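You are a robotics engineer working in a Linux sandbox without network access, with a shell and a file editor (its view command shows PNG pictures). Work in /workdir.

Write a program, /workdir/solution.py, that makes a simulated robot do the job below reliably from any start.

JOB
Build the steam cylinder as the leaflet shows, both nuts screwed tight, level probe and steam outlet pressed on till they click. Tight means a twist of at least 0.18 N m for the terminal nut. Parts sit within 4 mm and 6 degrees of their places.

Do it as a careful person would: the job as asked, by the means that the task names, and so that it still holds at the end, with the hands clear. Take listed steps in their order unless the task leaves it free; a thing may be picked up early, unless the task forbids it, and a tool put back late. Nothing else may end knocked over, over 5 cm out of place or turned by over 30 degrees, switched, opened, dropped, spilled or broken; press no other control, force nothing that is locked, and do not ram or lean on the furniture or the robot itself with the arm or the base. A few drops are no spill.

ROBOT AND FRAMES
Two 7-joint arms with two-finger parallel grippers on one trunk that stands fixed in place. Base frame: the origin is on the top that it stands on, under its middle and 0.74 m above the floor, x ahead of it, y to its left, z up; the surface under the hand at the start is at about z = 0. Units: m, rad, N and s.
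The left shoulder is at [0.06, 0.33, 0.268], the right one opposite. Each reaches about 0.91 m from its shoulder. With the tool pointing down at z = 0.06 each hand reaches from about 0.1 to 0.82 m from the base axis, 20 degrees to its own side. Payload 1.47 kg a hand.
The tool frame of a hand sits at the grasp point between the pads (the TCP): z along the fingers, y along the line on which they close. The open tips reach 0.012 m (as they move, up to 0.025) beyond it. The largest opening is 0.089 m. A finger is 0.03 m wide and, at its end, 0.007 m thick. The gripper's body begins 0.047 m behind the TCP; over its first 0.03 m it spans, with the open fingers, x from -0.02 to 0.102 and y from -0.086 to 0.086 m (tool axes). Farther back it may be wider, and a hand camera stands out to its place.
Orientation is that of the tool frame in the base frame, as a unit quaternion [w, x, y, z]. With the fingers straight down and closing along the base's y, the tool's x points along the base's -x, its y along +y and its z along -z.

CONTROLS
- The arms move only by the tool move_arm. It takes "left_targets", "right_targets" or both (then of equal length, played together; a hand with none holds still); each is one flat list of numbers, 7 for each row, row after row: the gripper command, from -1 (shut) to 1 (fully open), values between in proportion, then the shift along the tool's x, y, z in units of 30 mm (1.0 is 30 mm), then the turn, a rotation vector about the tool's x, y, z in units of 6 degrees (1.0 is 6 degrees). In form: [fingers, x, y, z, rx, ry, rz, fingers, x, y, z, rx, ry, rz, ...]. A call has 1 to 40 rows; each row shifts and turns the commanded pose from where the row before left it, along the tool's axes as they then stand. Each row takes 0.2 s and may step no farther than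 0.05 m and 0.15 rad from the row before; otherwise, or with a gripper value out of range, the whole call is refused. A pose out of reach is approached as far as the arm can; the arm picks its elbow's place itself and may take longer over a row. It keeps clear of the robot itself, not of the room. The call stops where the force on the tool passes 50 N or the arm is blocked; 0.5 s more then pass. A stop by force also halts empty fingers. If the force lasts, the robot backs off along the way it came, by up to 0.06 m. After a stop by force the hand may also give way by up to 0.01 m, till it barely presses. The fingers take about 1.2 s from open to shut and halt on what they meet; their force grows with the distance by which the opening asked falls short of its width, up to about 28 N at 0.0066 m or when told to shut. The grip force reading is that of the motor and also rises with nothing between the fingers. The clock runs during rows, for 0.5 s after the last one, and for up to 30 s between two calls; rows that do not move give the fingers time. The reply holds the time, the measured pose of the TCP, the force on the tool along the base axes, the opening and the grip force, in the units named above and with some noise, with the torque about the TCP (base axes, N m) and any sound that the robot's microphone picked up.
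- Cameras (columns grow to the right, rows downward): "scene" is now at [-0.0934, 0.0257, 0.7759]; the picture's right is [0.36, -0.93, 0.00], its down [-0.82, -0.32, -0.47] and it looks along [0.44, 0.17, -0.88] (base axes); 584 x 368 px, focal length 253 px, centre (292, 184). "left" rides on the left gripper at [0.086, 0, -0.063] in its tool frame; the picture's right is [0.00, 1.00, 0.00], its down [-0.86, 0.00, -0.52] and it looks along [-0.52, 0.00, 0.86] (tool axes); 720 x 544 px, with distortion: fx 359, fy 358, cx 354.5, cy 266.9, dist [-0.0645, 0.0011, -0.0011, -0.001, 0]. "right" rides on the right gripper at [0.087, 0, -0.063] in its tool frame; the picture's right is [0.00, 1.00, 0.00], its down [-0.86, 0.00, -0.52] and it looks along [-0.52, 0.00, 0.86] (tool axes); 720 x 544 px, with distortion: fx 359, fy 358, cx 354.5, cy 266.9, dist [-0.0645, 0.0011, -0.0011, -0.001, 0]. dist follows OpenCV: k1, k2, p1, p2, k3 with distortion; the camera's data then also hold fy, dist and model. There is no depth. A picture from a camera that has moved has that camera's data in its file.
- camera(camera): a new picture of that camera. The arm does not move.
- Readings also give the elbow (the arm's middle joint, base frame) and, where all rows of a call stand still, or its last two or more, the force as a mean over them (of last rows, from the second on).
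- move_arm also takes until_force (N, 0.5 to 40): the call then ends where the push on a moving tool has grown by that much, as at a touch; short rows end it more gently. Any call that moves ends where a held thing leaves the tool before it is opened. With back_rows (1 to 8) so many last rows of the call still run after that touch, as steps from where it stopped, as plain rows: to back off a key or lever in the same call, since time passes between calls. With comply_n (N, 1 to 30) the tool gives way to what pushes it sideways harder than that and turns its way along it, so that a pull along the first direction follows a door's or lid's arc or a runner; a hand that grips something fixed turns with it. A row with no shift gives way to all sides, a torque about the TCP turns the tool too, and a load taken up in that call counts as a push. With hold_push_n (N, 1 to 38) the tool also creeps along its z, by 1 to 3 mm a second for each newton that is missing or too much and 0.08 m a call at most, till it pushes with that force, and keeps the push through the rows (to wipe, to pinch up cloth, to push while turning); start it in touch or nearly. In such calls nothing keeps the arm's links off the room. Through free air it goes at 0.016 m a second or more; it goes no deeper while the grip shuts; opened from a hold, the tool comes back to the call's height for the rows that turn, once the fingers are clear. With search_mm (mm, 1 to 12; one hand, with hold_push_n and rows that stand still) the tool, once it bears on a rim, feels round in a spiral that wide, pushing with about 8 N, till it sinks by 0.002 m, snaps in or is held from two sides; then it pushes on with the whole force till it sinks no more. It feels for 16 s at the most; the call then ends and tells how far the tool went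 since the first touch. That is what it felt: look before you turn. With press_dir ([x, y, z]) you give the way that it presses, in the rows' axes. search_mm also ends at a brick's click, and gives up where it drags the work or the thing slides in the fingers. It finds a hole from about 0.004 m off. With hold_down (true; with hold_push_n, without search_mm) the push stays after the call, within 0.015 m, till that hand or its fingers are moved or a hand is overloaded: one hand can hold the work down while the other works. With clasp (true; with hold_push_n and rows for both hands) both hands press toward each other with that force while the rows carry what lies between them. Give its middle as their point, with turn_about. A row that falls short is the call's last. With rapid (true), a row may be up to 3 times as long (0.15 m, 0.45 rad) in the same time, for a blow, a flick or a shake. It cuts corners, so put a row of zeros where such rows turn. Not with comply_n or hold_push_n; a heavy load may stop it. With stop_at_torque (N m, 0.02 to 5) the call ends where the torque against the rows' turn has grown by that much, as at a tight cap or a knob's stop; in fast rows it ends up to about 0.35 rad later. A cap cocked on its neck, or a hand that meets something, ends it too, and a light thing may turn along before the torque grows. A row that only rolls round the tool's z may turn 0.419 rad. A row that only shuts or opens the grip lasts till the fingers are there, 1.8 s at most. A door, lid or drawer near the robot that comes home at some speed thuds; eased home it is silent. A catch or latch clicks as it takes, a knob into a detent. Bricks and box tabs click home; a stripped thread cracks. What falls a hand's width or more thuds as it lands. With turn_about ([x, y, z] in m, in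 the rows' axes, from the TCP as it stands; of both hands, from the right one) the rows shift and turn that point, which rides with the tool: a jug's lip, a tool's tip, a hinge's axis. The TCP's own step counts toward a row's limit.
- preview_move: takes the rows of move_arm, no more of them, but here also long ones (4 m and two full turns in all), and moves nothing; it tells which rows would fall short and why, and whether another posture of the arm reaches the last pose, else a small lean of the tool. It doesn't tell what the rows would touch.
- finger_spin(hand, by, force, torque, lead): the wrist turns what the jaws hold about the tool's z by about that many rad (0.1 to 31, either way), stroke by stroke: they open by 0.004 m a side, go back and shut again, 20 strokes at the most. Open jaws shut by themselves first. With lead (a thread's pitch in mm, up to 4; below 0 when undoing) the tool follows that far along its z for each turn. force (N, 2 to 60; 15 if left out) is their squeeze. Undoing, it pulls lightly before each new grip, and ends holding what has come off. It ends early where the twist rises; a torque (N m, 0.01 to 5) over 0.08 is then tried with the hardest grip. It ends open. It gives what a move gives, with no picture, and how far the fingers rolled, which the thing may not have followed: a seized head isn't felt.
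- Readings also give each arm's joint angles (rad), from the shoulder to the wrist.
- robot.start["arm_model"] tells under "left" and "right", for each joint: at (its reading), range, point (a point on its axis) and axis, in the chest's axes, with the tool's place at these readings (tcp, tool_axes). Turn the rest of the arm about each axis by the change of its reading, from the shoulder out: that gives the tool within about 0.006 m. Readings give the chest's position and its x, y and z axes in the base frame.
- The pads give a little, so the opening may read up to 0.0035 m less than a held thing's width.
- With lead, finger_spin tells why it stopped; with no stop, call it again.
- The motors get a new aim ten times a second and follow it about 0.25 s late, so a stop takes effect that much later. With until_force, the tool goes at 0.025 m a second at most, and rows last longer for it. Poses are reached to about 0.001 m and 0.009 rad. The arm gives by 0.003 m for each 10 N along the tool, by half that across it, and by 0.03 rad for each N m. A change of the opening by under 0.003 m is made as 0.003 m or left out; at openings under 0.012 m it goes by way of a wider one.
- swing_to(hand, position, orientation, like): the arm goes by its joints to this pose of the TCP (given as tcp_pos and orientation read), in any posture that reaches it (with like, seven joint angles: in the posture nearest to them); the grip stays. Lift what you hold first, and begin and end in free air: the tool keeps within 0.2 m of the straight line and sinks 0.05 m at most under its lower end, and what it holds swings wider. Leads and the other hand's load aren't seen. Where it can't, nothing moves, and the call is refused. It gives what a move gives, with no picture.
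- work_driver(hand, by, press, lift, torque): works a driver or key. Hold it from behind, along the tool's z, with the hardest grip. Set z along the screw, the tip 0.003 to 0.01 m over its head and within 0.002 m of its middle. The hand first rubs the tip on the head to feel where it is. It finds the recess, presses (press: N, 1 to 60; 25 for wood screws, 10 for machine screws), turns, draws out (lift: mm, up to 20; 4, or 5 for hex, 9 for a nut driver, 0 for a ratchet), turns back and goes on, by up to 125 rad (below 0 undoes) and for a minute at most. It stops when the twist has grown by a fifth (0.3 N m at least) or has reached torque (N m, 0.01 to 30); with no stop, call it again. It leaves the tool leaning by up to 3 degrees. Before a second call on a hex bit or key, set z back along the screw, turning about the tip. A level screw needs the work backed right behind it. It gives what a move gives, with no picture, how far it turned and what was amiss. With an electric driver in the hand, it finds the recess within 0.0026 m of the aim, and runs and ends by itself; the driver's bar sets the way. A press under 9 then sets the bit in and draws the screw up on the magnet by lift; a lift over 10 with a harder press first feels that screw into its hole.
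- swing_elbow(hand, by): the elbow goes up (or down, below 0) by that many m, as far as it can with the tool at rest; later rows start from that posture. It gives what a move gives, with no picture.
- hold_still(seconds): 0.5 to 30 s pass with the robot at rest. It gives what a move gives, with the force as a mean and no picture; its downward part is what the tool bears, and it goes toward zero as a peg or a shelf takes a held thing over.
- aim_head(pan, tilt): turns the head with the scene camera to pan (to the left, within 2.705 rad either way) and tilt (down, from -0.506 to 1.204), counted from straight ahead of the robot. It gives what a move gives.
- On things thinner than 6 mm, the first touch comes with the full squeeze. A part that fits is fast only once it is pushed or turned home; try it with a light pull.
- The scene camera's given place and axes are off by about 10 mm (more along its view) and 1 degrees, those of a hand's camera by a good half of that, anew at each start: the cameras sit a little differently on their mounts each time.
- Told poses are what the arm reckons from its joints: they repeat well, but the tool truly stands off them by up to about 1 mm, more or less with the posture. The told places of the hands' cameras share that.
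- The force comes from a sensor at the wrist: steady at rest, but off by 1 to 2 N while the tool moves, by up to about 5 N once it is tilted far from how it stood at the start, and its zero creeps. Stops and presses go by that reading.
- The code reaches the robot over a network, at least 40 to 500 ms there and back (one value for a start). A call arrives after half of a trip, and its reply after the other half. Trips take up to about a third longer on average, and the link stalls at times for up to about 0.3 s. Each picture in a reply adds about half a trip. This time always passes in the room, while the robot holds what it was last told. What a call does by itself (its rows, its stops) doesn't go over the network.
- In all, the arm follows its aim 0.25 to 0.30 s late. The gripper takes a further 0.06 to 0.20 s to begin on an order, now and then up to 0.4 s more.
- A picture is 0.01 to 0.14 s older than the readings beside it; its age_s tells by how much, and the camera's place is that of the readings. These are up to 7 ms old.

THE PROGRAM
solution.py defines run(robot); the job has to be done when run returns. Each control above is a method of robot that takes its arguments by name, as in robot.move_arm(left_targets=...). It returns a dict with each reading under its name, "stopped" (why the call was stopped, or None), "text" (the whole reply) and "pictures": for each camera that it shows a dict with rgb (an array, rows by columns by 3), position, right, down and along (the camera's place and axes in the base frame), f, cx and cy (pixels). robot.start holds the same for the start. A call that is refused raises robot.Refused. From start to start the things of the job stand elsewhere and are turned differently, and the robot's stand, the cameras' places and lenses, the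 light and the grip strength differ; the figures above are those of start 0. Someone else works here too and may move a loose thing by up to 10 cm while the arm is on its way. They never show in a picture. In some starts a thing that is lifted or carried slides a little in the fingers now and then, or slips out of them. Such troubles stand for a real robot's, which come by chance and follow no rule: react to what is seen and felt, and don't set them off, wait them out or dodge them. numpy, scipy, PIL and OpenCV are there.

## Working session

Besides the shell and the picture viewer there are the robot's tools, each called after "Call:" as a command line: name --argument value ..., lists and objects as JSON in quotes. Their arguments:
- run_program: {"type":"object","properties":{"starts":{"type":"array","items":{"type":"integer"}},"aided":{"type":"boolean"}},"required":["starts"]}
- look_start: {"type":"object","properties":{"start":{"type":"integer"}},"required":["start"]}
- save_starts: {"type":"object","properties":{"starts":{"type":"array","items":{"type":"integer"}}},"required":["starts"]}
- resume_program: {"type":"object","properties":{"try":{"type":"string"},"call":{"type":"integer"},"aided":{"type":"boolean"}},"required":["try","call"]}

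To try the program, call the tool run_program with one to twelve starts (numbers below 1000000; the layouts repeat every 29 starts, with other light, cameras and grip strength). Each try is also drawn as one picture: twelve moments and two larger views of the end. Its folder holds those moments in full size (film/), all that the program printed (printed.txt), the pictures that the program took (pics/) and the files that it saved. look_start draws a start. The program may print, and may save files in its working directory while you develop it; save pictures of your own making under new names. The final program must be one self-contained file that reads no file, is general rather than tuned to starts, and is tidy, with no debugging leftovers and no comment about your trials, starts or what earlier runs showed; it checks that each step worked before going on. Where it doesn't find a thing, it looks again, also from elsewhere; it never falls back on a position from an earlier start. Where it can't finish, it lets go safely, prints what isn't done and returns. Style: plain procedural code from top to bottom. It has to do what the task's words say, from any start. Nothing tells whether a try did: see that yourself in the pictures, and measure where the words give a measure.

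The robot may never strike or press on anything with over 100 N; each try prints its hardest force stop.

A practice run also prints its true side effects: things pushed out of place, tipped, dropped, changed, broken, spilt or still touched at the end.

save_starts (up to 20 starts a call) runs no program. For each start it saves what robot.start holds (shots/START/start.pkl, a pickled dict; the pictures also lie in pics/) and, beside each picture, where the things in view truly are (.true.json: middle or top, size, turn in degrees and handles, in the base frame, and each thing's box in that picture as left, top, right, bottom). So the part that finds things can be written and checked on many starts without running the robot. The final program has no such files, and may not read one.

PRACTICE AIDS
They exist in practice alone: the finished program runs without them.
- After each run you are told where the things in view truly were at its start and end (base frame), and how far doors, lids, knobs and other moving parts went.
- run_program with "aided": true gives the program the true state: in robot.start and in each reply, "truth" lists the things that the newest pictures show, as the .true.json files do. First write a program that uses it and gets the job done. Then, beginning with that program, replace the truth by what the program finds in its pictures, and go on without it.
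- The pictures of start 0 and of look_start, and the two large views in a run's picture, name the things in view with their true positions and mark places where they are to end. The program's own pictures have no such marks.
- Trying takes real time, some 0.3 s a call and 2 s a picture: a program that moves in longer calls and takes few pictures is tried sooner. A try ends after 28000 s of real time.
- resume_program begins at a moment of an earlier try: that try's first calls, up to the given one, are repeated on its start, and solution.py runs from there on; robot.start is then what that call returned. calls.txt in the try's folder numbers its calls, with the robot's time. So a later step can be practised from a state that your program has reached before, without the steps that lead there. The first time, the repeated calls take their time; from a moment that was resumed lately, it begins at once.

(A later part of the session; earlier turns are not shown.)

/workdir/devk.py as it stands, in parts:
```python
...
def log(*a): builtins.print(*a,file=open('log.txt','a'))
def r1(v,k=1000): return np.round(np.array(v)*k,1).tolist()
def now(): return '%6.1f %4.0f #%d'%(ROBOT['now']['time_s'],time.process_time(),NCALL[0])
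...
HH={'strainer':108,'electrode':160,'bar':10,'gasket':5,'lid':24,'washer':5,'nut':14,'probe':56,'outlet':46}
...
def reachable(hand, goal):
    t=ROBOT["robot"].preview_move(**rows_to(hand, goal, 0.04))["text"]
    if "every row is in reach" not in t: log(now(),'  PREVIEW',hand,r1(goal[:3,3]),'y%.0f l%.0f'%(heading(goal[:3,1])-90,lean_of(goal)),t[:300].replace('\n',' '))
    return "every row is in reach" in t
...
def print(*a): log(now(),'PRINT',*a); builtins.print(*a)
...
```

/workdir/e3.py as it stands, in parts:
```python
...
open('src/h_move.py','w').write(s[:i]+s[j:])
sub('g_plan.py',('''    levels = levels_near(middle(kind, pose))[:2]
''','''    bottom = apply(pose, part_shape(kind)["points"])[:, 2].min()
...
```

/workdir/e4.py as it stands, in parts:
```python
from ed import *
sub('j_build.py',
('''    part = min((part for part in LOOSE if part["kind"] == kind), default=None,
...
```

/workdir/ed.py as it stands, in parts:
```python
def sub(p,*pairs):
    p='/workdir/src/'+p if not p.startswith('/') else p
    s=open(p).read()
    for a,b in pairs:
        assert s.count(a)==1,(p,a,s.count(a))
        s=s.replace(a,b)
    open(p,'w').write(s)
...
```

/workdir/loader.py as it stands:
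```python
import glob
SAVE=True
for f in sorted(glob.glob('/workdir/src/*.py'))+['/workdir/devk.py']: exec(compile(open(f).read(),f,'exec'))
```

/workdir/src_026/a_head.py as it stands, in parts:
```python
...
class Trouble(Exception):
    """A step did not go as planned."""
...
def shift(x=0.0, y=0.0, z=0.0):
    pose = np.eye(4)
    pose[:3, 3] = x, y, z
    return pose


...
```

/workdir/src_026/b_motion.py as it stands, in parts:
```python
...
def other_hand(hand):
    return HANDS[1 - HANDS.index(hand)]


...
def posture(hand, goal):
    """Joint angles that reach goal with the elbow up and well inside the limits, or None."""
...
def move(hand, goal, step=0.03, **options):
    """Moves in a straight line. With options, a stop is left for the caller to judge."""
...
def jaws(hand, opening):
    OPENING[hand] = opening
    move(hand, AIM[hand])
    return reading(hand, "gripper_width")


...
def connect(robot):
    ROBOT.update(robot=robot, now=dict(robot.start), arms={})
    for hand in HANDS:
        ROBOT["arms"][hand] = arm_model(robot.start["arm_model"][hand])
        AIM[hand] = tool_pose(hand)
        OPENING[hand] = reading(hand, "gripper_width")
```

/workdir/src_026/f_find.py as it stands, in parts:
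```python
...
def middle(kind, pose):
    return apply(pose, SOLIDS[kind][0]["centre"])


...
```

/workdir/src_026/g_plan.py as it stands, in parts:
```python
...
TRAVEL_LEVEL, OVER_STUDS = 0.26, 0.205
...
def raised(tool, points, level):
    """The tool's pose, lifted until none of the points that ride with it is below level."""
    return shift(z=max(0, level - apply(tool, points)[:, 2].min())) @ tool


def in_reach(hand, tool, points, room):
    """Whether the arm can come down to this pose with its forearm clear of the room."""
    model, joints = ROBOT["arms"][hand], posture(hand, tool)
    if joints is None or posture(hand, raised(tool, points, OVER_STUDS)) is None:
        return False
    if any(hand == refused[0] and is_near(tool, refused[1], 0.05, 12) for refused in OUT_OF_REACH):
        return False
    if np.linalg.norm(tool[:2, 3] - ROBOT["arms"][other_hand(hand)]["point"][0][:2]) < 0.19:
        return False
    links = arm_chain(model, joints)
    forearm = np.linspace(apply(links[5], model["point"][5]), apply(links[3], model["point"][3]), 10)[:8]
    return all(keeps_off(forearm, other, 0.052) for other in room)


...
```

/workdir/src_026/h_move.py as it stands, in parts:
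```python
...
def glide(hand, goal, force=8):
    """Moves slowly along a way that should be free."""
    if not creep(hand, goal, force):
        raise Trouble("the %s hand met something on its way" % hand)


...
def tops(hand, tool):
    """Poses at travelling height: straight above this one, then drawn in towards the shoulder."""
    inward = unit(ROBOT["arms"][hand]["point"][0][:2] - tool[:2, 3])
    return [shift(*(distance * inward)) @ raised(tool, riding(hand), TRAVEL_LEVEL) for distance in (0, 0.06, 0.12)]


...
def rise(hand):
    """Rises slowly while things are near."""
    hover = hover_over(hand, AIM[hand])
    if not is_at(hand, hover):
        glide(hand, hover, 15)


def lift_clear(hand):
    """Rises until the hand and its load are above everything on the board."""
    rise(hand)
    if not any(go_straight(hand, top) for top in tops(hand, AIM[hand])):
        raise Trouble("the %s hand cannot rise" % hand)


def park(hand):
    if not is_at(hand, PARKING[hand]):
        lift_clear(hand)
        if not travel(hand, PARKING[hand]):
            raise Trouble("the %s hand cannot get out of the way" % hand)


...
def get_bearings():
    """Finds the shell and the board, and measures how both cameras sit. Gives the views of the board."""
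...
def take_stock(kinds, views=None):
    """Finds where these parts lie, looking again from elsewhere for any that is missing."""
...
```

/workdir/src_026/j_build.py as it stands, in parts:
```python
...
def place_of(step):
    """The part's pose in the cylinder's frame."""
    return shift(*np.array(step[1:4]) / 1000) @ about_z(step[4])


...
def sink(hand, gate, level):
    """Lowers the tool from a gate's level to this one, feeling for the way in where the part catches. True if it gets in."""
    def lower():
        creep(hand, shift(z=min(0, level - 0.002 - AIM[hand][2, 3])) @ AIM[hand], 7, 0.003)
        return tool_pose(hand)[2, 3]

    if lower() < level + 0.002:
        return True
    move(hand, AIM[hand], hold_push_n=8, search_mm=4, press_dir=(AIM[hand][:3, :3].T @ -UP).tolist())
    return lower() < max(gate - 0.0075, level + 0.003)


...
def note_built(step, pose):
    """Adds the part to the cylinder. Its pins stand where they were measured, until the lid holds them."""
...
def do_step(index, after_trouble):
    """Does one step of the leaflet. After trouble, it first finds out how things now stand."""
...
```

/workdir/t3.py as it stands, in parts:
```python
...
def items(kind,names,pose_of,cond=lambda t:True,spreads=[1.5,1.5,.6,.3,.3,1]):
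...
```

```bash
cd /workdir; cat > e5.py <<'E'
from ed import *
sub('g_plan.py',('posture(hand, raised(tool, points, OVER_STUDS)) is None','posture(hand, raised(shift(z=0.09) @ tool, points, OVER_STUDS)) is None'))
sub('j_build.py',('if lower() < level + 0.002:','if lower() < level + 0.0025:'))
E
python3 e5.py; cat > devinj.py <<'E'
# practice only: drops each part once at a random point of its carry
RNG=np.random.default_rng(int(abs(time.time()*1000))%100000)
INJ={'todo':False,'n':0}
present0=present
def present(hand,goal,height):
    g=HELD[hand]
    if INJ['todo'] and RNG.random()<(.55 if goal['leans'][1]==46 else 1):
        INJ['todo']=False; park(other_hand(hand)); mode=RNG.random()
        if mode<.08: glide(hand,shift(z=RNG.uniform(.02,.06))@AIM[hand],15)
        elif mode<.55:
            rise(hand); d=(tops(hand,AIM[hand])[0]-AIM[hand])[:3,3]*RNG.uniform(.1,1)
            if reachable(hand,shift(*d)@AIM[hand]): move(hand,shift(*d)@AIM[hand])
        else:
            lift_clear(hand); c=middle(g['kind'],AIM[hand]@g['grip']); d=(middle(g['kind'],goal['pose'])-c)[:2]*RNG.uniform(0,1)
            while g['kind'] in('strainer','electrode','bar') and np.linalg.norm(c[:2]+d-SCENE['shell'][:2,3])<.11 and np.linalg.norm(d)>.002: d*=.9
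            if reachable(hand,shift(*d)@AIM[hand]): move(hand,shift(*d)@AIM[hand])
        log(now(),'  INJECT',g['kind'],r1(middle(g['kind'],AIM[hand]@g['grip'])))
        jaws(hand,g['width']+.006); jaws(hand,0); raise Trouble('injected')
    return present0(hand,goal,height)
def tighten(pose): pass
home0=is_home
def is_home(step,pose): return pose is not None and (step[0]=='nut' or home0(step,pose))
def run(robot):
    connect(robot)
    take_stock([s[0] for s in STEPS],get_bearings()); failed=False
    for i,step in enumerate(STEPS):
        INJ['todo']=step[0] in KINDS
        for k in range(4):
            try:
                do_step(i,k>0 or failed); failed=False; log(now(),'RESULT',step[0],'ok',k); break
            except Trouble as t: log(now(),'PRINT',t)
            except Exception: log(traceback.format_exc()); failed=True; break
        else:
            failed=True; log(now(),'RESULT',step[0],'FAILED',[(t['centre'],t['tilt'],t['yaw']) for t in TRUTH['last'] if step[0] in t['name']])
            if step[0] in('strainer','electrode','lid'): note_built(step,SCENE['shell']@place_of(step))
KINDS=list(HH)
E
cat > solution.py <<'E'
import glob
SAVE=True
for f in sorted(glob.glob('/workdir/src/*.py'))+['/workdir/devk.py','/workdir/devinj.py']: exec(compile(open(f).read(),f,'exec'))
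E
cp solution.py loader_inj.py; for l in 8 12 3; do python3 mock.py $l | tail -7 | tr '\n' ';'; echo; done; df -h . | tail -1
```

```text
    748  12s nut left y-139 l0 w0;    930  14s probe right y-90 l0 w5;    970  15s probe right y45 l-68 w16;   1048  18s outlet right y-129 l0 w34;   1081  19s outlet right y45 l-68 w23;The steam cylinder is built.;layout 8 robot time 1151 calls 488 cpu 20;
    851  28s nut left y-139 l0 w0;   1033  30s probe right y-89 l15 w16;   1067  30s probe right y45 l-68 w16;   1141  34s outlet left y-181 l0 w23;   1183  35s outlet right y45 l-68 w23;The steam cylinder is built.;layout 12 robot time 1254 calls 548 cpu 36;
    937  14s probe left y-251 l0 w5;    978  16s probe left y45 l0 w16;   1030  17s probe left y-260 l-68 w16;   1102  21s outlet right y-16 l0 w23;   1142  22s outlet right y45 l-68 w23;The steam cylinder is built.;layout 3 robot time 1212 calls 520 cpu 23;
/dev/vda        252G  7.6G   74G  10% /
```

Call:
run_program --starts '[129,130,131,134,136,137]' --aided true

```text
start 129: the program ran to its end; ended at 4996 s after 3084 calls; force stops 3, the hardest at 51 N; side effects: steam electrode1 was dropped, not set down; steam nut0 was dropped, not set down; steam lid was dropped, not set down; picture: runs/027_start129/film.png
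truly, at the start (base frame, m): tall strainer middle [0.481, -0.097, 0.066], turned 166.0 degrees; electrode middle [0.43, 0.018, 0.092], turned -90.0 degrees; electrode middle [0.43, -0.047, 0.092], turned -90.0 degrees; spacer bar middle [0.225, 0.18, 0.027], turned -90.0 degrees; rim gasket middle [0.27, 0.37, 0.025], turned -90.0 degrees; cylinder lid middle [0.44, 0.37, 0.024], turned -90.0 degrees; sealing washer middle [0.32, 0.02, 0.024], turned -90.0 degrees; sealing washer middle [0.32, -0.04, 0.024], turned -90.0 degrees; terminal nut middle [0.268, 0.036, 0.019], turned -143.0 degrees; terminal nut middle [0.207, -0.085, 0.019], turned 0.0 degrees; level probe middle [0.209, -0.145, 0.02], turned -57.0 degrees; steam outlet middle [0.213, -0.032, 0.027], turned 62.0 degrees; cylinder shell middle [0.355, 0.18, 0.081], turned -90.0 degrees; cylinder kit board middle [0.355, 0.18, 0.024], turned -90.0 degrees; blue work t-shirt middle [0.358, -0.358, 0.048], its own corners (two of the hem, then the upper outer ends) [[0.349, -0.265, 0.009], [0.377, -0.368, 0.006], [0.228, -0.277, 0.016], [0.417, -0.289, 0.005]], the middle of its top edge [0.326, -0.467, 0.009], 12% lying open; cylinder leaflet middle [0.639, 0.411, 0.133], turned -90.0 degrees
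truly, at the end (base frame, m): tall strainer middle [0.354, 0.179, 0.078], turned -154.0 degrees; electrode middle [0.354, 0.228, 0.104], turned -90.0 degrees; electrode middle [0.435, -0.044, 0.092], turned -90.0 degrees; spacer bar middle [0.227, 0.183, 0.027], turned -89.0 degrees; rim gasket middle [0.354, 0.178, 0.14], turned -88.0 degrees; cylinder lid middle [0.44, 0.369, 0.024], turned -90.0 degrees; sealing washer middle [0.354, 0.228, 0.145], turned -7.0 degrees; sealing washer middle [0.297, 0.192, 0.035], turned 121.0 degrees; terminal nut middle [0.323, 0.155, 0.031], turned -132.0 degrees; terminal nut middle [0.354, 0.228, 0.18], turned 49.0 degrees; level probe middle [0.318, 0.195, 0.032], turned 178.0 degrees; steam outlet middle [0.356, 0.178, 0.132], turned 33.0 degrees; blue work t-shirt middle [0.358, -0.358, 0.048], its own corners (two of the hem, then the upper outer ends) [[0.349, -0.265, 0.009], [0.377, -0.368, 0.006], [0.228, -0.277, 0.016], [0.417, -0.289, 0.005]], the middle of its top edge [0.326, -0.467, 0.009], 12% lying open; white laundry tote middle [0.335, -0.366, 0.038], turned -180.0 degrees; red plug middle [0.224, 0.638, 0.007], turned -90.0 degrees; red plug middle [0.224, 0.662, 0.007], turned -90.0 degrees

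start 130: the program ran to its end; ended at 5187 s after 3164 calls; force stops 0; side effects: steam strainer was dropped, not set down; steam electrode1 was dropped, not set down; steam nut1 was dropped, not set down; steam lid was dropped, not set down; picture: runs/027_start130/film.png
truly, at the start (base frame, m): tall strainer middle [0.487, -0.28, 0.066], turned 124.0 degrees; electrode middle [0.43, -0.082, 0.092], turned -90.0 degrees; electrode middle [0.43, -0.147, 0.092], turned -90.0 degrees; spacer bar middle [0.225, 0.08, 0.027], turned -90.0 degrees; rim gasket middle [0.27, 0.27, 0.025], turned -90.0 degrees; cylinder lid middle [0.44, 0.27, 0.024], turned -90.0 degrees; sealing washer middle [0.32, -0.08, 0.024], turned -90.0 degrees; sealing washer middle [0.32, -0.14, 0.024], turned -90.0 degrees; terminal nut middle [0.282, -0.221, 0.019], turned -60.0 degrees; terminal nut middle [0.222, -0.022, 0.019], turned 135.0 degrees; level probe middle [0.208, -0.099, 0.02], turned -95.0 degrees; steam outlet middle [0.297, -0.29, 0.027], turned -114.0 degrees; cylinder shell middle [0.355, 0.08, 0.081], turned -90.0 degrees; blue work t-shirt middle [0.358, -0.458, 0.048], its own corners (two of the hem, then the upper outer ends) [[0.349, -0.365, 0.009], [0.377, -0.468, 0.006], [0.228, -0.377, 0.016], [0.417, -0.389, 0.005]], the middle of its top edge [0.326, -0.567, 0.009], 12% lying open; white laundry tote middle [0.335, -0.466, 0.038], turned -180.0 degrees; cylinder kit board middle [0.355, 0.08, 0.024], turned -90.0 degrees
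truly, at the end (base frame, m): tall strainer middle [0.356, 0.081, 0.078], turned 107.0 degrees; electrode middle [0.355, 0.132, 0.104], turned -90.0 degrees; electrode middle [0.389, -0.073, 0.047], turned -49.0 degrees; spacer bar middle [0.356, 0.082, 0.115], turned 92.0 degrees; rim gasket middle [0.356, 0.081, 0.14], turned -158.0 degrees; cylinder lid middle [0.435, 0.249, 0.024], turned 29.0 degrees; sealing washer middle [0.355, 0.133, 0.144], turned -67.0 degrees; sealing washer middle [0.358, 0.033, 0.121], turned -25.0 degrees; terminal nut middle [0.355, 0.133, 0.18], turned -77.0 degrees; terminal nut middle [0.321, 0.09, 0.031], turned 119.0 degrees; level probe middle [0.336, 0.06, 0.032], turned -124.0 degrees; steam outlet middle [0.358, 0.078, 0.143], turned 160.0 degrees; cylinder shell middle [0.355, 0.081, 0.081], turned -90.0 degrees; cylinder kit board middle [0.355, 0.08, 0.024], turned -90.0 degrees; blue work t-shirt middle [0.358, -0.458, 0.048], its own corners (two of the hem, then the upper outer ends) [[0.349, -0.365, 0.009], [0.377, -0.468, 0.006], [0.228, -0.377, 0.016], [0.417, -0.389, 0.005]], the middle of its top edge [0.326, -0.567, 0.009], 12% lying open; white laundry tote middle [0.335, -0.466, 0.038], turned -180.0 degrees

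start 131: the program ran to its end; ended at 2997 s after 1894 calls; force stops 1, the hardest at 50 N; side effects: steam electrode0 was dropped, not set down; steam nut1 was dropped, not set down; picture: runs/027_start131/film.png
truly, at the start (base frame, m): tall strainer middle [0.347, -0.231, 0.066], turned 146.0 degrees; electrode middle [0.43, -0.032, 0.092], turned -90.0 degrees; electrode middle [0.43, -0.097, 0.092], turned -90.0 degrees; spacer bar middle [0.225, 0.13, 0.027], turned -90.0 degrees; rim gasket middle [0.27, 0.32, 0.025], turned -90.0 degrees; cylinder lid middle [0.44, 0.32, 0.024], turned -90.0 degrees; sealing washer middle [0.32, -0.03, 0.024], turned -90.0 degrees; sealing washer middle [0.32, -0.09, 0.024], turned -90.0 degrees; terminal nut middle [0.277, -0.068, 0.019], turned -54.0 degrees; terminal nut middle [0.208, 0.038, 0.019], turned -113.0 degrees; level probe middle [0.22, -0.067, 0.02], turned 47.0 degrees; steam outlet middle [0.179, -0.157, 0.022], turned -105.0 degrees; cylinder shell middle [0.355, 0.13, 0.081], turned -90.0 degrees; cylinder kit board middle [0.355, 0.13, 0.024], turned -90.0 degrees; blue work t-shirt middle [0.358, -0.408, 0.048], its own corners (two of the hem, then the upper outer ends) [[0.349, -0.315, 0.009], [0.377, -0.418, 0.006], [0.228, -0.327, 0.016], [0.417, -0.339, 0.005]], the middle of its top edge [0.326, -0.517, 0.009], 12% lying open; cylinder leaflet middle [0.639, 0.275, 0.133], turned -90.0 degrees
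truly, at the end (base frame, m): electrode middle [0.564, -0.017, 0.031], turned -91.0 degrees; electrode middle [0.355, 0.18, 0.104], turned -90.0 degrees; cylinder lid middle [0.355, 0.131, 0.154], turned -90.0 degrees; sealing washer middle [0.356, 0.181, 0.165], turned -173.0 degrees; sealing washer middle [0.355, 0.081, 0.165], turned -74.0 degrees; terminal nut middle [0.355, 0.18, 0.18], turned -21.0 degrees; terminal nut middle [0.355, 0.08, 0.174], turned 25.0 degrees; level probe middle [0.307, 0.13, 0.15], turned 66.0 degrees; steam outlet middle [0.355, 0.131, 0.173], turned 17.0 degrees; cylinder shell middle [0.356, 0.13, 0.081], turned -90.0 degrees; cylinder kit board middle [0.355, 0.13, 0.024], turned -90.0 degrees; blue work t-shirt middle [0.358, -0.408, 0.048], its own corners (two of the hem, then the upper outer ends) [[0.349, -0.315, 0.009], [0.377, -0.418, 0.006], [0.228, -0.327, 0.016], [0.417, -0.339, 0.005]], the middle of its top edge [0.326, -0.517, 0.009], 12% lying open; white laundry tote middle [0.335, -0.416, 0.038], turned -180.0 degrees; cylinder leaflet middle [0.639, 0.275, 0.133], turned -90.0 degrees

start 134: the program ran to its end; ended at 6467 s after 3796 calls; force stops 0; side effects: steam electrode0 was dropped, not set down; steam nut1 was dropped, not set down; steam lid was dropped, not set down; picture: runs/027_start134/film.png
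truly, at the start (base frame, m): tall strainer middle [0.472, 0.064, 0.066], turned 62.0 degrees; electrode middle [0.43, 0.018, 0.092], turned -90.0 degrees; electrode middle [0.43, -0.047, 0.092], turned -90.0 degrees; spacer bar middle [0.225, 0.18, 0.027], turned -90.0 degrees; rim gasket middle [0.27, 0.37, 0.025], turned -90.0 degrees; cylinder lid middle [0.44, 0.37, 0.024], turned -90.0 degrees; sealing washer middle [0.32, 0.02, 0.024], turned -90.0 degrees; sealing washer middle [0.32, -0.04, 0.024], turned -90.0 degrees; terminal nut middle [0.338, 0.062, 0.019], turned 57.0 degrees; terminal nut middle [0.331, -0.213, 0.019], turned -43.0 degrees; level probe middle [0.188, -0.081, 0.02], turned 81.0 degrees; steam outlet middle [0.27, -0.072, 0.027], turned -80.0 degrees; cylinder shell middle [0.355, 0.18, 0.081], turned -90.0 degrees; cylinder kit board middle [0.355, 0.18, 0.024], turned -90.0 degrees; cylinder leaflet middle [0.637, 0.395, 0.133], turned -90.0 degrees; blue work t-shirt middle [0.358, -0.358, 0.048], its own corners (two of the hem, then the upper outer ends) [[0.349, -0.265, 0.009], [0.377, -0.368, 0.006], [0.228, -0.277, 0.016], [0.417, -0.289, 0.005]], the middle of its top edge [0.326, -0.467, 0.009], 12% lying open
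truly, at the end (base frame, m): tall strainer middle [0.355, 0.179, 0.078], turned 46.0 degrees; electrode middle [0.36, -0.023, 0.022], turned 29.0 degrees; electrode middle [0.355, 0.227, 0.104], turned -90.0 degrees; spacer bar middle [0.355, 0.179, 0.119], turned -90.0 degrees; rim gasket middle [0.356, 0.178, 0.14], turned -102.0 degrees; cylinder lid middle [0.441, 0.367, 0.024], turned -91.0 degrees; sealing washer middle [0.319, 0.019, 0.024], turned -102.0 degrees; sealing washer middle [0.283, -0.031, 0.015], turned -179.0 degrees; terminal nut middle [0.342, 0.063, 0.021], turned 53.0 degrees; terminal nut middle [0.355, 0.124, 0.115], turned 60.0 degrees; level probe middle [0.312, 0.183, 0.039], turned -22.0 degrees; steam outlet middle [0.358, 0.167, 0.145], turned 8.0 degrees; blue work t-shirt middle [0.357, -0.358, 0.046], its own corners (two of the hem, then the upper outer ends) [[0.349, -0.265, 0.009], [0.377, -0.368, 0.006], [0.228, -0.278, 0.016], [0.417, -0.289, 0.005]], the middle of its top edge [0.326, -0.467, 0.009], 12% lying open; white laundry tote middle [0.335, -0.366, 0.038], turned -180.0 degrees; red plug middle [0.224, 0.638, 0.007], turned -90.0 degrees; red plug middle [0.224, 0.662, 0.007], turned -90.0 degrees

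start 136: the program ran to its end; ended at 3961 s after 2169 calls; force stops 1, the hardest at 50 N; side effects: steam lid is still touched; steam strainer was dropped, not set down; steam nut0 was dropped, not set down; steam lid was dropped, not set down; picture: runs/027_start136/film.png
truly, at the start (base frame, m): tall strainer middle [0.511, -0.108, 0.066], turned -161.0 degrees; electrode middle [0.43, 0.068, 0.092], turned -90.0 degrees; electrode middle [0.43, 0.003, 0.092], turned -90.0 degrees; spacer bar middle [0.225, 0.23, 0.027], turned -90.0 degrees; rim gasket middle [0.27, 0.42, 0.025], turned -90.0 degrees; cylinder lid middle [0.44, 0.42, 0.024], turned -90.0 degrees; sealing washer middle [0.32, 0.07, 0.024], turned -90.0 degrees; sealing washer middle [0.32, 0.01, 0.024], turned -90.0 degrees; terminal nut middle [0.325, 0.117, 0.019], turned 176.0 degrees; terminal nut middle [0.202, 0.047, 0.019], turned -13.0 degrees; level probe middle [0.305, -0.159, 0.02], turned -166.0 degrees; steam outlet middle [0.214, -0.032, 0.027], turned 95.0 degrees; cylinder shell middle [0.355, 0.23, 0.081], turned -90.0 degrees; cylinder kit board middle [0.355, 0.23, 0.024], turned -90.0 degrees; cylinder leaflet middle [0.637, 0.445, 0.133], turned -90.0 degrees; blue work t-shirt middle [0.358, -0.308, 0.048], its own corners (two of the hem, then the upper outer ends) [[0.349, -0.215, 0.009], [0.377, -0.319, 0.006], [0.228, -0.228, 0.016], [0.417, -0.239, 0.005]], the middle of its top edge [0.325, -0.417, 0.009], 12% lying open
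truly, at the end (base frame, m): tall strainer middle [0.356, 0.23, 0.078], turned 170.0 degrees; electrode middle [0.45, 0.052, 0.042], turned -90.0 degrees; electrode middle [0.301, 0.071, 0.022], turned 180.0 degrees; spacer bar middle [0.44, -0.053, 0.033], turned 91.0 degrees; rim gasket middle [0.357, 0.23, 0.14], turned -139.0 degrees; cylinder lid middle [0.374, 0.268, 0.161], turned -94.0 degrees; sealing washer middle [0.312, 0.183, 0.035], turned -45.0 degrees; sealing washer middle [0.342, 0.173, 0.06], turned -75.0 degrees; terminal nut middle [0.372, 0.147, 0.019], turned 55.0 degrees; level probe middle [0.43, -0.141, 0.02], turned 133.0 degrees; steam outlet middle [0.317, 0.249, 0.17], turned 54.0 degrees; cylinder shell middle [0.356, 0.23, 0.081], turned -90.0 degrees; cylinder kit board middle [0.355, 0.229, 0.024], turned -90.0 degrees; blue work t-shirt middle [0.358, -0.308, 0.048], its own corners (two of the hem, then the upper outer ends) [[0.349, -0.215, 0.009], [0.377, -0.319, 0.006], [0.228, -0.228, 0.016], [0.417, -0.239, 0.005]], the middle of its top edge [0.325, -0.417, 0.009], 12% lying open; white laundry tote middle [0.335, -0.316, 0.038], turned -180.0 degrees; cylinder leaflet middle [0.637, 0.445, 0.133], turned -90.0 degrees

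start 137: the program ran to its end; ended at 6391 s after 4422 calls; force stops 0; side effects: steam electrode1 was dropped, not set down; steam lid was dropped, not set down; steam nut1 was dropped, not set down; picture: runs/027_start137/film.png
truly, at the start (base frame, m): tall strainer middle [0.479, 0.154, 0.066], turned -97.0 degrees; electrode middle [0.43, 0.018, 0.092], turned -90.0 degrees; electrode middle [0.43, -0.047, 0.092], turned -90.0 degrees; spacer bar middle [0.225, 0.18, 0.027], turned -90.0 degrees; rim gasket middle [0.27, 0.37, 0.025], turned -90.0 degrees; cylinder lid middle [0.44, 0.37, 0.024], turned -90.0 degrees; sealing washer middle [0.32, 0.02, 0.024], turned -90.0 degrees; sealing washer middle [0.32, -0.04, 0.024], turned -90.0 degrees; terminal nut middle [0.275, -0.042, 0.019], turned -126.0 degrees; terminal nut middle [0.318, -0.163, 0.019], turned -4.0 degrees; level probe middle [0.207, -0.169, 0.02], turned -7.0 degrees; steam outlet middle [0.239, -0.124, 0.027], turned -176.0 degrees; cylinder shell middle [0.355, 0.18, 0.081], turned -90.0 degrees; cylinder kit board middle [0.355, 0.18, 0.024], turned -90.0 degrees; blue work t-shirt middle [0.358, -0.358, 0.048], its own corners (two of the hem, then the upper outer ends) [[0.349, -0.265, 0.009], [0.377, -0.368, 0.006], [0.228, -0.277, 0.016], [0.417, -0.289, 0.005]], the middle of its top edge [0.326, -0.467, 0.009], 12% lying open; white laundry tote middle [0.335, -0.366, 0.038], turned -180.0 degrees
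truly, at the end (base frame, m): tall strainer middle [0.355, 0.179, 0.078], turned -92.0 degrees; electrode middle [0.355, 0.229, 0.104], turned -90.0 degrees; electrode middle [0.399, 0.022, 0.046], turned -77.0 degrees; spacer bar middle [0.365, -0.013, 0.017], turned -79.0 degrees; rim gasket middle [0.37, 0.176, 0.149], turned -93.0 degrees; cylinder lid middle [0.417, 0.338, 0.024], turned 86.0 degrees; sealing washer middle [0.343, -0.024, 0.023], turned 65.0 degrees; terminal nut middle [0.276, -0.042, 0.019], turned -127.0 degrees; terminal nut middle [0.355, 0.228, 0.18], turned 28.0 degrees; level probe middle [0.311, 0.179, 0.039], turned 52.0 degrees; steam outlet middle [0.356, 0.181, 0.132], turned -153.0 degrees; cylinder shell middle [0.355, 0.18, 0.081], turned -90.0 degrees; cylinder kit board middle [0.355, 0.18, 0.024], turned -90.0 degrees; blue work t-shirt middle [0.358, -0.358, 0.048], its own corners (two of the hem, then the upper outer ends) [[0.349, -0.265, 0.009], [0.377, -0.369, 0.006], [0.227, -0.279, 0.016], [0.417, -0.289, 0.005]], the middle of its top edge [0.326, -0.468, 0.009], 12% lying open; white laundry tote middle [0.335, -0.366, 0.038], turned -180.0 degrees; cylinder leaflet middle [0.644, 0.402, 0.133], turned -90.0 degrees
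  return _methods._mean(a, axis=axis, dtype=dtype,
  ret = ret.dtype.type(ret / rcount)
```

```bash
cd /workdir; for s in 129 130 131 134 136 137; do echo "== $s"; grep -h "INJECT\|RESULT\|PRINT\|Error" runs/027_start$s/log.txt | grep -v injected | awk '{$2="";$3="";print}' | cut -c1-150 | awk 'NR<=32'; done
```

```text
== 129
111.0   INJECT strainer [481.5, -98.6, 83.4]
234.7   RESULT strainer ok 1
271.7   INJECT electrode [429.0, -48.0, 337.8]
393.7   RESULT electrode ok 1
424.4   INJECT electrode [428.2, -40.9, 357.8]
494.2   PRINT the right hand met something on its way
577.5   PRINT the right hand met something on its way
658.7   PRINT the right hand met something on its way
658.7   RESULT electrode FAILED [([0.355, 0.229, 0.104], 1, -90.0), ([0.435, -0.049, 0.092], 3, -90.0)]
770.1   INJECT bar [224.8, 179.9, 254.2]
867.1   PRINT the right hand was stopped: stopped in row 8 (right hand): the force on the tool passed its limit at 50 N (the readings are from after t
986.9   PRINT the right hand was stopped: stopped in row 8 (right hand): the force on the tool passed its limit at 51 N (the readings are from after t
1108.6   PRINT the right hand was stopped: stopped in row 8 (right hand): the force on the tool passed its limit at 50 N (the readings are from after 
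1108.6   RESULT bar FAILED [([0.227, 0.182, 0.027], 0, -89.0)]
1206.5   INJECT gasket [346.5, 197.3, 262.7]
1275.1   PRINT the gasket was not found
1355.0   PRINT the gasket was not found
1434.8   PRINT the gasket was not found
1434.8   RESULT gasket FAILED [([0.356, 0.2, 0.151], 20, -90.0)]
1504.0   INJECT lid [439.7, 368.4, 243.4]
1629.9   PRINT the lid does not go into its place
1770.0   PRINT the lid does not go into its place
1951.9   PRINT the lid does not go into its place
1951.9   RESULT lid FAILED [([0.355, 0.179, 0.216], 7, -91.0)]
2053.6   INJECT washer [348.1, 170.7, 264.5]
2334.1   PRINT the washer does not sit in its place
2551.2   RESULT washer ok 2
2551.2   PRINT the washer was not found
2725.1   PRINT the washer was not found
2965.5   PRINT the washer was not found
3172.0   PRINT the washer was not found
3172.0   RESULT washer FAILED [([0.355, 0.23, 0.145], 0, -5.0), ([0.3, 0.195, 0.035], 90, 129.0)]
== 130
106.1   INJECT strainer [401.7, -44.3, 304.0]
264.4   RESULT strainer ok 1
298.1   INJECT electrode [398.9, -31.9, 357.9]
644.4   RESULT electrode ok 1
644.4   PRINT the electrode was not found
897.5   PRINT the electrode was not found
1133.5   PRINT the electrode was not found
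1386.5   PRINT the electrode was not found
1386.5   RESULT electrode FAILED [([0.355, 0.128, 0.104], 2, -90.0), ([0.389, -0.073, 0.047], 69, -48.0)]
1534.2   INJECT bar [445.8, -275.9, 203.5]
1674.0   RESULT bar ok 1
1700.3   INJECT gasket [308.2, 182.1, 262.5]
1801.0   RESULT gasket ok 1
1828.0   INJECT lid [377.6, 134.8, 262.9]
1985.2   PRINT the lid was not found
2139.1   PRINT the lid was not found
2317.2   PRINT the lid was not found
2317.2   RESULT lid FAILED [([0.435, 0.249, 0.024], 180, 29.0)]
2419.2   INJECT washer [319.9, -139.3, 74.7]
2634.0   RESULT washer ok 1
2663.3   INJECT washer [336.4, -157.0, 110.6]
2856.3   PRINT the washer does not sit in its place
3068.4   PRINT the washer was not found
3275.2   PRINT the washer was not found
3275.2   RESULT washer FAILED [([0.356, 0.132, 0.145], 1, -67.0), ([0.357, 0.032, 0.121], 2, -26.0)]
3378.3   INJECT nut [318.6, 91.4, 269.0]
3626.0   RESULT nut ok 1
3626.0   PRINT the nut was not found
3760.6   PRINT no way was found to grip the nut
3935.3   PRINT the nut was not found
4107.2   PRINT the nut was not found
4107.2   RESULT nut FAILED [([0.355, 0.133, 0.18], 1, -77.0), ([0.321, 0.09, 0.031], 0, 119.0)]
== 131
102.7   INJECT strainer [348.4, -231.6, 132.1]
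217.3   RESULT strainer ok 1
249.4   INJECT electrode [425.5, -15.3, 358.0]
557.0   RESULT electrode ok 1
569.6   PRINT the electrode was not found
746.5   PRINT the electrode was not found
817.5   PRINT the fingers missed the electrode
999.4   PRINT the electrode was not found
999.4   RESULT electrode FAILED [([0.564, -0.017, 0.031], 108, -91.0), ([0.355, 0.179, 0.104], 1, -90.0)]
1083.6   INJECT bar [314.7, -14.8, 268.0]
1233.5   RESULT bar ok 1
1261.2   INJECT gasket [270.6, 320.7, 185.7]
1376.7   PRINT the gasket does not sit in its place
1466.4   RESULT gasket ok 2
1490.0   INJECT lid [441.0, 320.4, 114.5]
1619.0   RESULT lid ok 1
1646.0   INJECT washer [321.0, -89.9, 228.8]
1806.7   RESULT washer ok 1
1836.2   INJECT washer [348.4, -97.8, 221.6]
1999.8   RESULT washer ok 1
2032.9   INJECT nut [209.0, 37.0, 128.3]
2171.8   RESULT nut ok 1
2332.3   INJECT nut [403.3, 349.3, 150.3]
2539.3   RESULT nut ok 1
2568.2   INJECT probe [439.6, -224.5, 268.0]
2761.0   RESULT probe ok 1
2789.2   INJECT outlet [219.1, -145.3, 286.8]
2997.1   RESULT outlet ok 1
== 134
147.8   INJECT strainer [471.2, 62.8, 76.2]
313.3   RESULT strainer ok 1
344.3   INJECT electrode [408.5, 76.5, 357.9]
589.0   PRINT the electrode cannot be brought to its place in this grip
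1064.0   RESULT electrode ok 2
1075.2   PRINT no way was found to grip the electrode
1298.6   PRINT no way was found to grip the electrode
1419.7   PRINT no way was found to grip the electrode
1649.0   PRINT no way was found to grip the electrode
1649.0   RESULT electrode FAILED [([0.362, -0.017, 0.026], 99, 26.0), ([0.355, 0.23, 0.104], 0, -90.0)]
1839.8   INJECT bar [386.0, 53.5, 265.0]
2191.8   RESULT bar ok 1
2219.1   INJECT gasket [270.0, 369.5, 83.2]
2376.2   RESULT gasket ok 1
2404.1   INJECT lid [439.3, 369.5, 220.4]
2587.3   PRINT the lid does not go into its place
2856.2   PRINT the lid does not go into its place
3065.1   PRINT the lid does not go into its place
3065.1   RESULT lid FAILED [([0.356, 0.178, 0.218], 1, -90.0)]
3222.9   INJECT washer [317.3, -41.8, 148.1]
3383.1   PRINT the fingers met something on their way to the washer
3549.9   PRINT the fingers met something on their way to the washer
3724.3   PRINT the fingers met something on their way to the washer
3724.3   RESULT washer FAILED [([0.319, 0.019, 0.024], 5, -102.0), ([0.283, -0.031, 0.015], 180, -179.0)]
3831.5   PRINT the fingers met something on their way to the washer
3936.1   PRINT the fingers met something on their way to the washer
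4042.4   PRINT the fingers met something on their way to the washer
4148.5   PRINT the fingers met something on their way to the washer
4148.5   RESULT washer FAILED [([0.319, 0.019, 0.024], 5, -102.0), ([0.283, -0.031, 0.015], 180, -179.0)]
4287.0   INJECT nut [328.9, -213.8, 224.6]
4433.1   PRINT the fingers met something on their way to the nut
4575.4   PRINT the fingers met something on their way to the nut
== 136
119.6   INJECT strainer [464.7, -10.0, 304.0]
343.8   RESULT strainer ok 1
371.2   INJECT electrode [428.7, 66.8, 212.7]
596.0   PRINT the electrode does not go into its place
659.4   RESULT electrode ok 2
691.1   PRINT the right hand met something on its way
782.8   PRINT the right hand met something on its way
918.4   RESULT electrode ok 2
1024.9   INJECT bar [420.5, -35.3, 265.0]
1144.2   PRINT the bar was not found
1275.5   PRINT the bar is no longer where it was
1430.6   PRINT the right hand was stopped: stopped in row 1 (right hand): the held thing left the tool; the commanded pose is now the measured one
1430.6   RESULT bar FAILED [([0.419, -0.036, 0.036], 17, 91.0)]
1508.1   INJECT gasket [270.4, 418.0, 133.3]
1616.8   RESULT gasket ok 1
1646.2   INJECT lid [368.7, 257.3, 262.9]
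1751.8   PRINT the lid was not found
1856.2   PRINT the lid was not found
1948.2   PRINT the lid was not found
1948.2   RESULT lid FAILED [([0.371, 0.262, 0.161], 0, -92.0)]
2026.6   INJECT washer [320.2, 68.4, 84.7]
2159.2   RESULT washer ok 1
2183.4   INJECT washer [319.5, 8.9, 53.8]
2299.1   PRINT the washer has slipped
2434.7   PRINT the washer does not sit in its place
2618.1   PRINT the washer was not found
2618.1   RESULT washer FAILED [([0.358, 0.28, 0.158], 0, -31.0), ([0.34, 0.172, 0.06], 136, -82.0)]
2722.6   INJECT nut [201.9, 46.3, 92.6]
2869.9   RESULT nut ok 1
2916.6   INJECT nut [325.1, 115.3, 266.0]
3004.5   PRINT no way was found to grip the nut
3101.1   PRINT no way was found to grip the nut
== 137
121.0   INJECT strainer [479.2, 154.8, 101.2]
247.9   RESULT strainer ok 1
283.7   INJECT electrode [398.7, 70.2, 357.9]
495.6   RESULT electrode ok 1
505.2   PRINT the electrode was not found
621.1   PRINT the electrode was not found
807.4   PRINT the electrode was not found
927.9   PRINT the fingers missed the electrode
927.9   RESULT electrode FAILED [([0.355, 0.231, 0.104], 1, -90.0), ([0.398, 0.022, 0.045], 66, -90.0)]
1014.6   INJECT bar [337.7, -2.1, 269.1]
1278.4   PRINT the fingers met something on their way to the bar
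1498.5   PRINT the fingers met something on their way to the bar
1705.8   PRINT the fingers met something on their way to the bar
1705.8   RESULT bar FAILED [([0.363, -0.011, 0.017], 180, -79.0)]
1908.2   INJECT gasket [351.7, 190.0, 262.6]
2107.1   PRINT no way was found to grip the gasket
2298.6   PRINT no way was found to grip the gasket
2474.6   PRINT the gasket was not found
2474.6   RESULT gasket FAILED [([0.367, 0.179, 0.149], 14, -91.0)]
2684.9   INJECT lid [406.2, 293.4, 262.9]
2972.2   PRINT the lid was not found
3239.0   PRINT the lid was not found
3524.5   PRINT the lid was not found
3524.5   RESULT lid FAILED [([0.417, 0.338, 0.024], 180, 86.0)]
3779.5   PRINT the fingers met something on their way to the washer
4048.0   PRINT the fingers met something on their way to the washer
4293.9   PRINT the fingers met something on their way to the washer
4554.6   PRINT the fingers met something on their way to the washer
4554.6   RESULT washer FAILED [([0.313, 0.039, 0.015], 0, -112.0), ([0.343, -0.024, 0.023], 90, 65.0)]
4696.5   PRINT the fingers met something on their way to the washer
4912.9   PRINT the washer was not found
5133.4   PRINT the washer was not found
```

```bash
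cd /workdir; cp loader.py solution.py; cat > t33.py <<'E'
import glob,re
for d in sorted(glob.glob('runs/02[1-6]_*')):
    if d.startswith('runs/024') or d.startswith('runs/025'): continue
    try: L=open(d+'/calls.log').read().split('\n'); G=open(d+'/log.txt').read().split('\n')
    except: continue
    grasps=[(float(l.split()[0]),l) for l in G if ' follow ' in l]
    for i,l in enumerate(L):
        if 'left the tool' in l:
            t=float(l.split()[0]); tg,g=[x for x in grasps if x[0]<t][-1]
            j=max(k for k in range(i) if 'camera' in L[k])
            seq=[(float(x.split()[0]),re.search(r'p \[(.*?)\]',x).group(1).split(', ')[2],x.split()[3]+x.split()[4],re.search(r' w (\S+)',x).group(1)) for x in L[j+1:i+1]]
            print(d[5:],re.search(r'\] (\w+) \[',g).group(1),' '.join('%.1f:%s:%s'%(a-seq[1][0],c,b) for a,b,c,w in seq[1:]))
E
python3 t33.py; grep -h " grip v" runs/02[2-6]*/log.txt | python3 -c "
import sys,re,collections
D=collections.defaultdict(list)
for l in sys.stdin:
    m=re.search(r' w \S+ (\w+) .*PRIOR +\[(.*?)\]',l)
    if m: D[m.group(1)].append(float(m.group(2).split(',')[2]))
for k,v in D.items(): print(k,len(v),sorted(x for x in v if x>1.8))"
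```

```text
021_start6 bar 0.0:move_l:116.5 1.6:move_l:229.1
022_start62 bar 0.0:move_r:38.0 2.0:move_r:64.9
022_start65 strainer 0.0:move_l:29.5 3.4:move_l:74.4 6.1:move_l:288.5 8.6:swingl:289.9 11.7:move_l:72.6
022_start68 lid 0.0:move_l:44.1 2.6:move_l:74.2 4.1:move_l:169.1
022_start69 bar 0.0:move_r:47.6 3.1:move_r:104.2
022_start69 gasket 0.0:move_l:47.4 2.7:move_l:92.4 4.2:move_l:203.5
022_start69 lid 0.0:move_l:44.4 2.0:move_l:74.2 4.3:move_l:292.5 5.7:swingl:292.9
023_start112 bar 0.0:move_r:46.6 4.4:move_r:136.2 6.2:move_r:288.7 10.4:swingr:288.7 12.5:move_r:127.8
023_start88 nut 0.0:move_r:40.1 2.1:move_r:70.4 4.3:move_r:288.6
023_start88 nut 0.0:move_r:38.7 2.1:move_r:68.6 4.2:move_r:285.3
023_start88 nut 0.0:move_r:35.4 2.0:move_r:65.7 4.0:move_r:248.0
023_start88 nut 0.0:move_r:36.2 2.3:move_r:66.7 4.2:move_r:256.9
023_start91 nut 0.0:move_r:43.7 2.9:move_r:73.9 5.4:move_r:291.8 7.3:swingr:291.0 10.3:move_r:74.4
023_start91 nut 0.0:move_l:37.2 2.8:move_l:67.7 5.4:move_l:285.2 8.5:swingl:287.9 11.5:move_l:131.7
023_start98 nut 0.0:move_r:35.7 1.8:move_r:57.5
023_start98 nut 0.0:move_r:38.4 2.2:move_r:68.6 4.1:move_r:252.3
023_start99 nut 0.0:move_l:29.7 2.4:move_l:59.8 3.9:move_l:159.7
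026_start133 gasket 0.0:move_l:47.9 4.5:move_l:122.7 6.7:move_l:286.1 8.7:swingl:287.3
026_start133 outlet 0.0:move_l:41.3 1.9:move_l:71.0 4.5:move_l:289.9 5.2:swingl:290.1
strainer 25 []
electrode 47 [2.4, 3.2, 16.8, 22.2, 22.3, 25.0]
bar 43 [3.6, 4.5]
gasket 22 []
lid 22 [5.3, 5.9]
washer 44 []
nut 58 [2.0, 2.1, 2.2]
probe 26 [2.2, 2.4, 2.4, 2.5, 2.9]
outlet 24 [1.9, 2.1, 2.3, 2.5]
```

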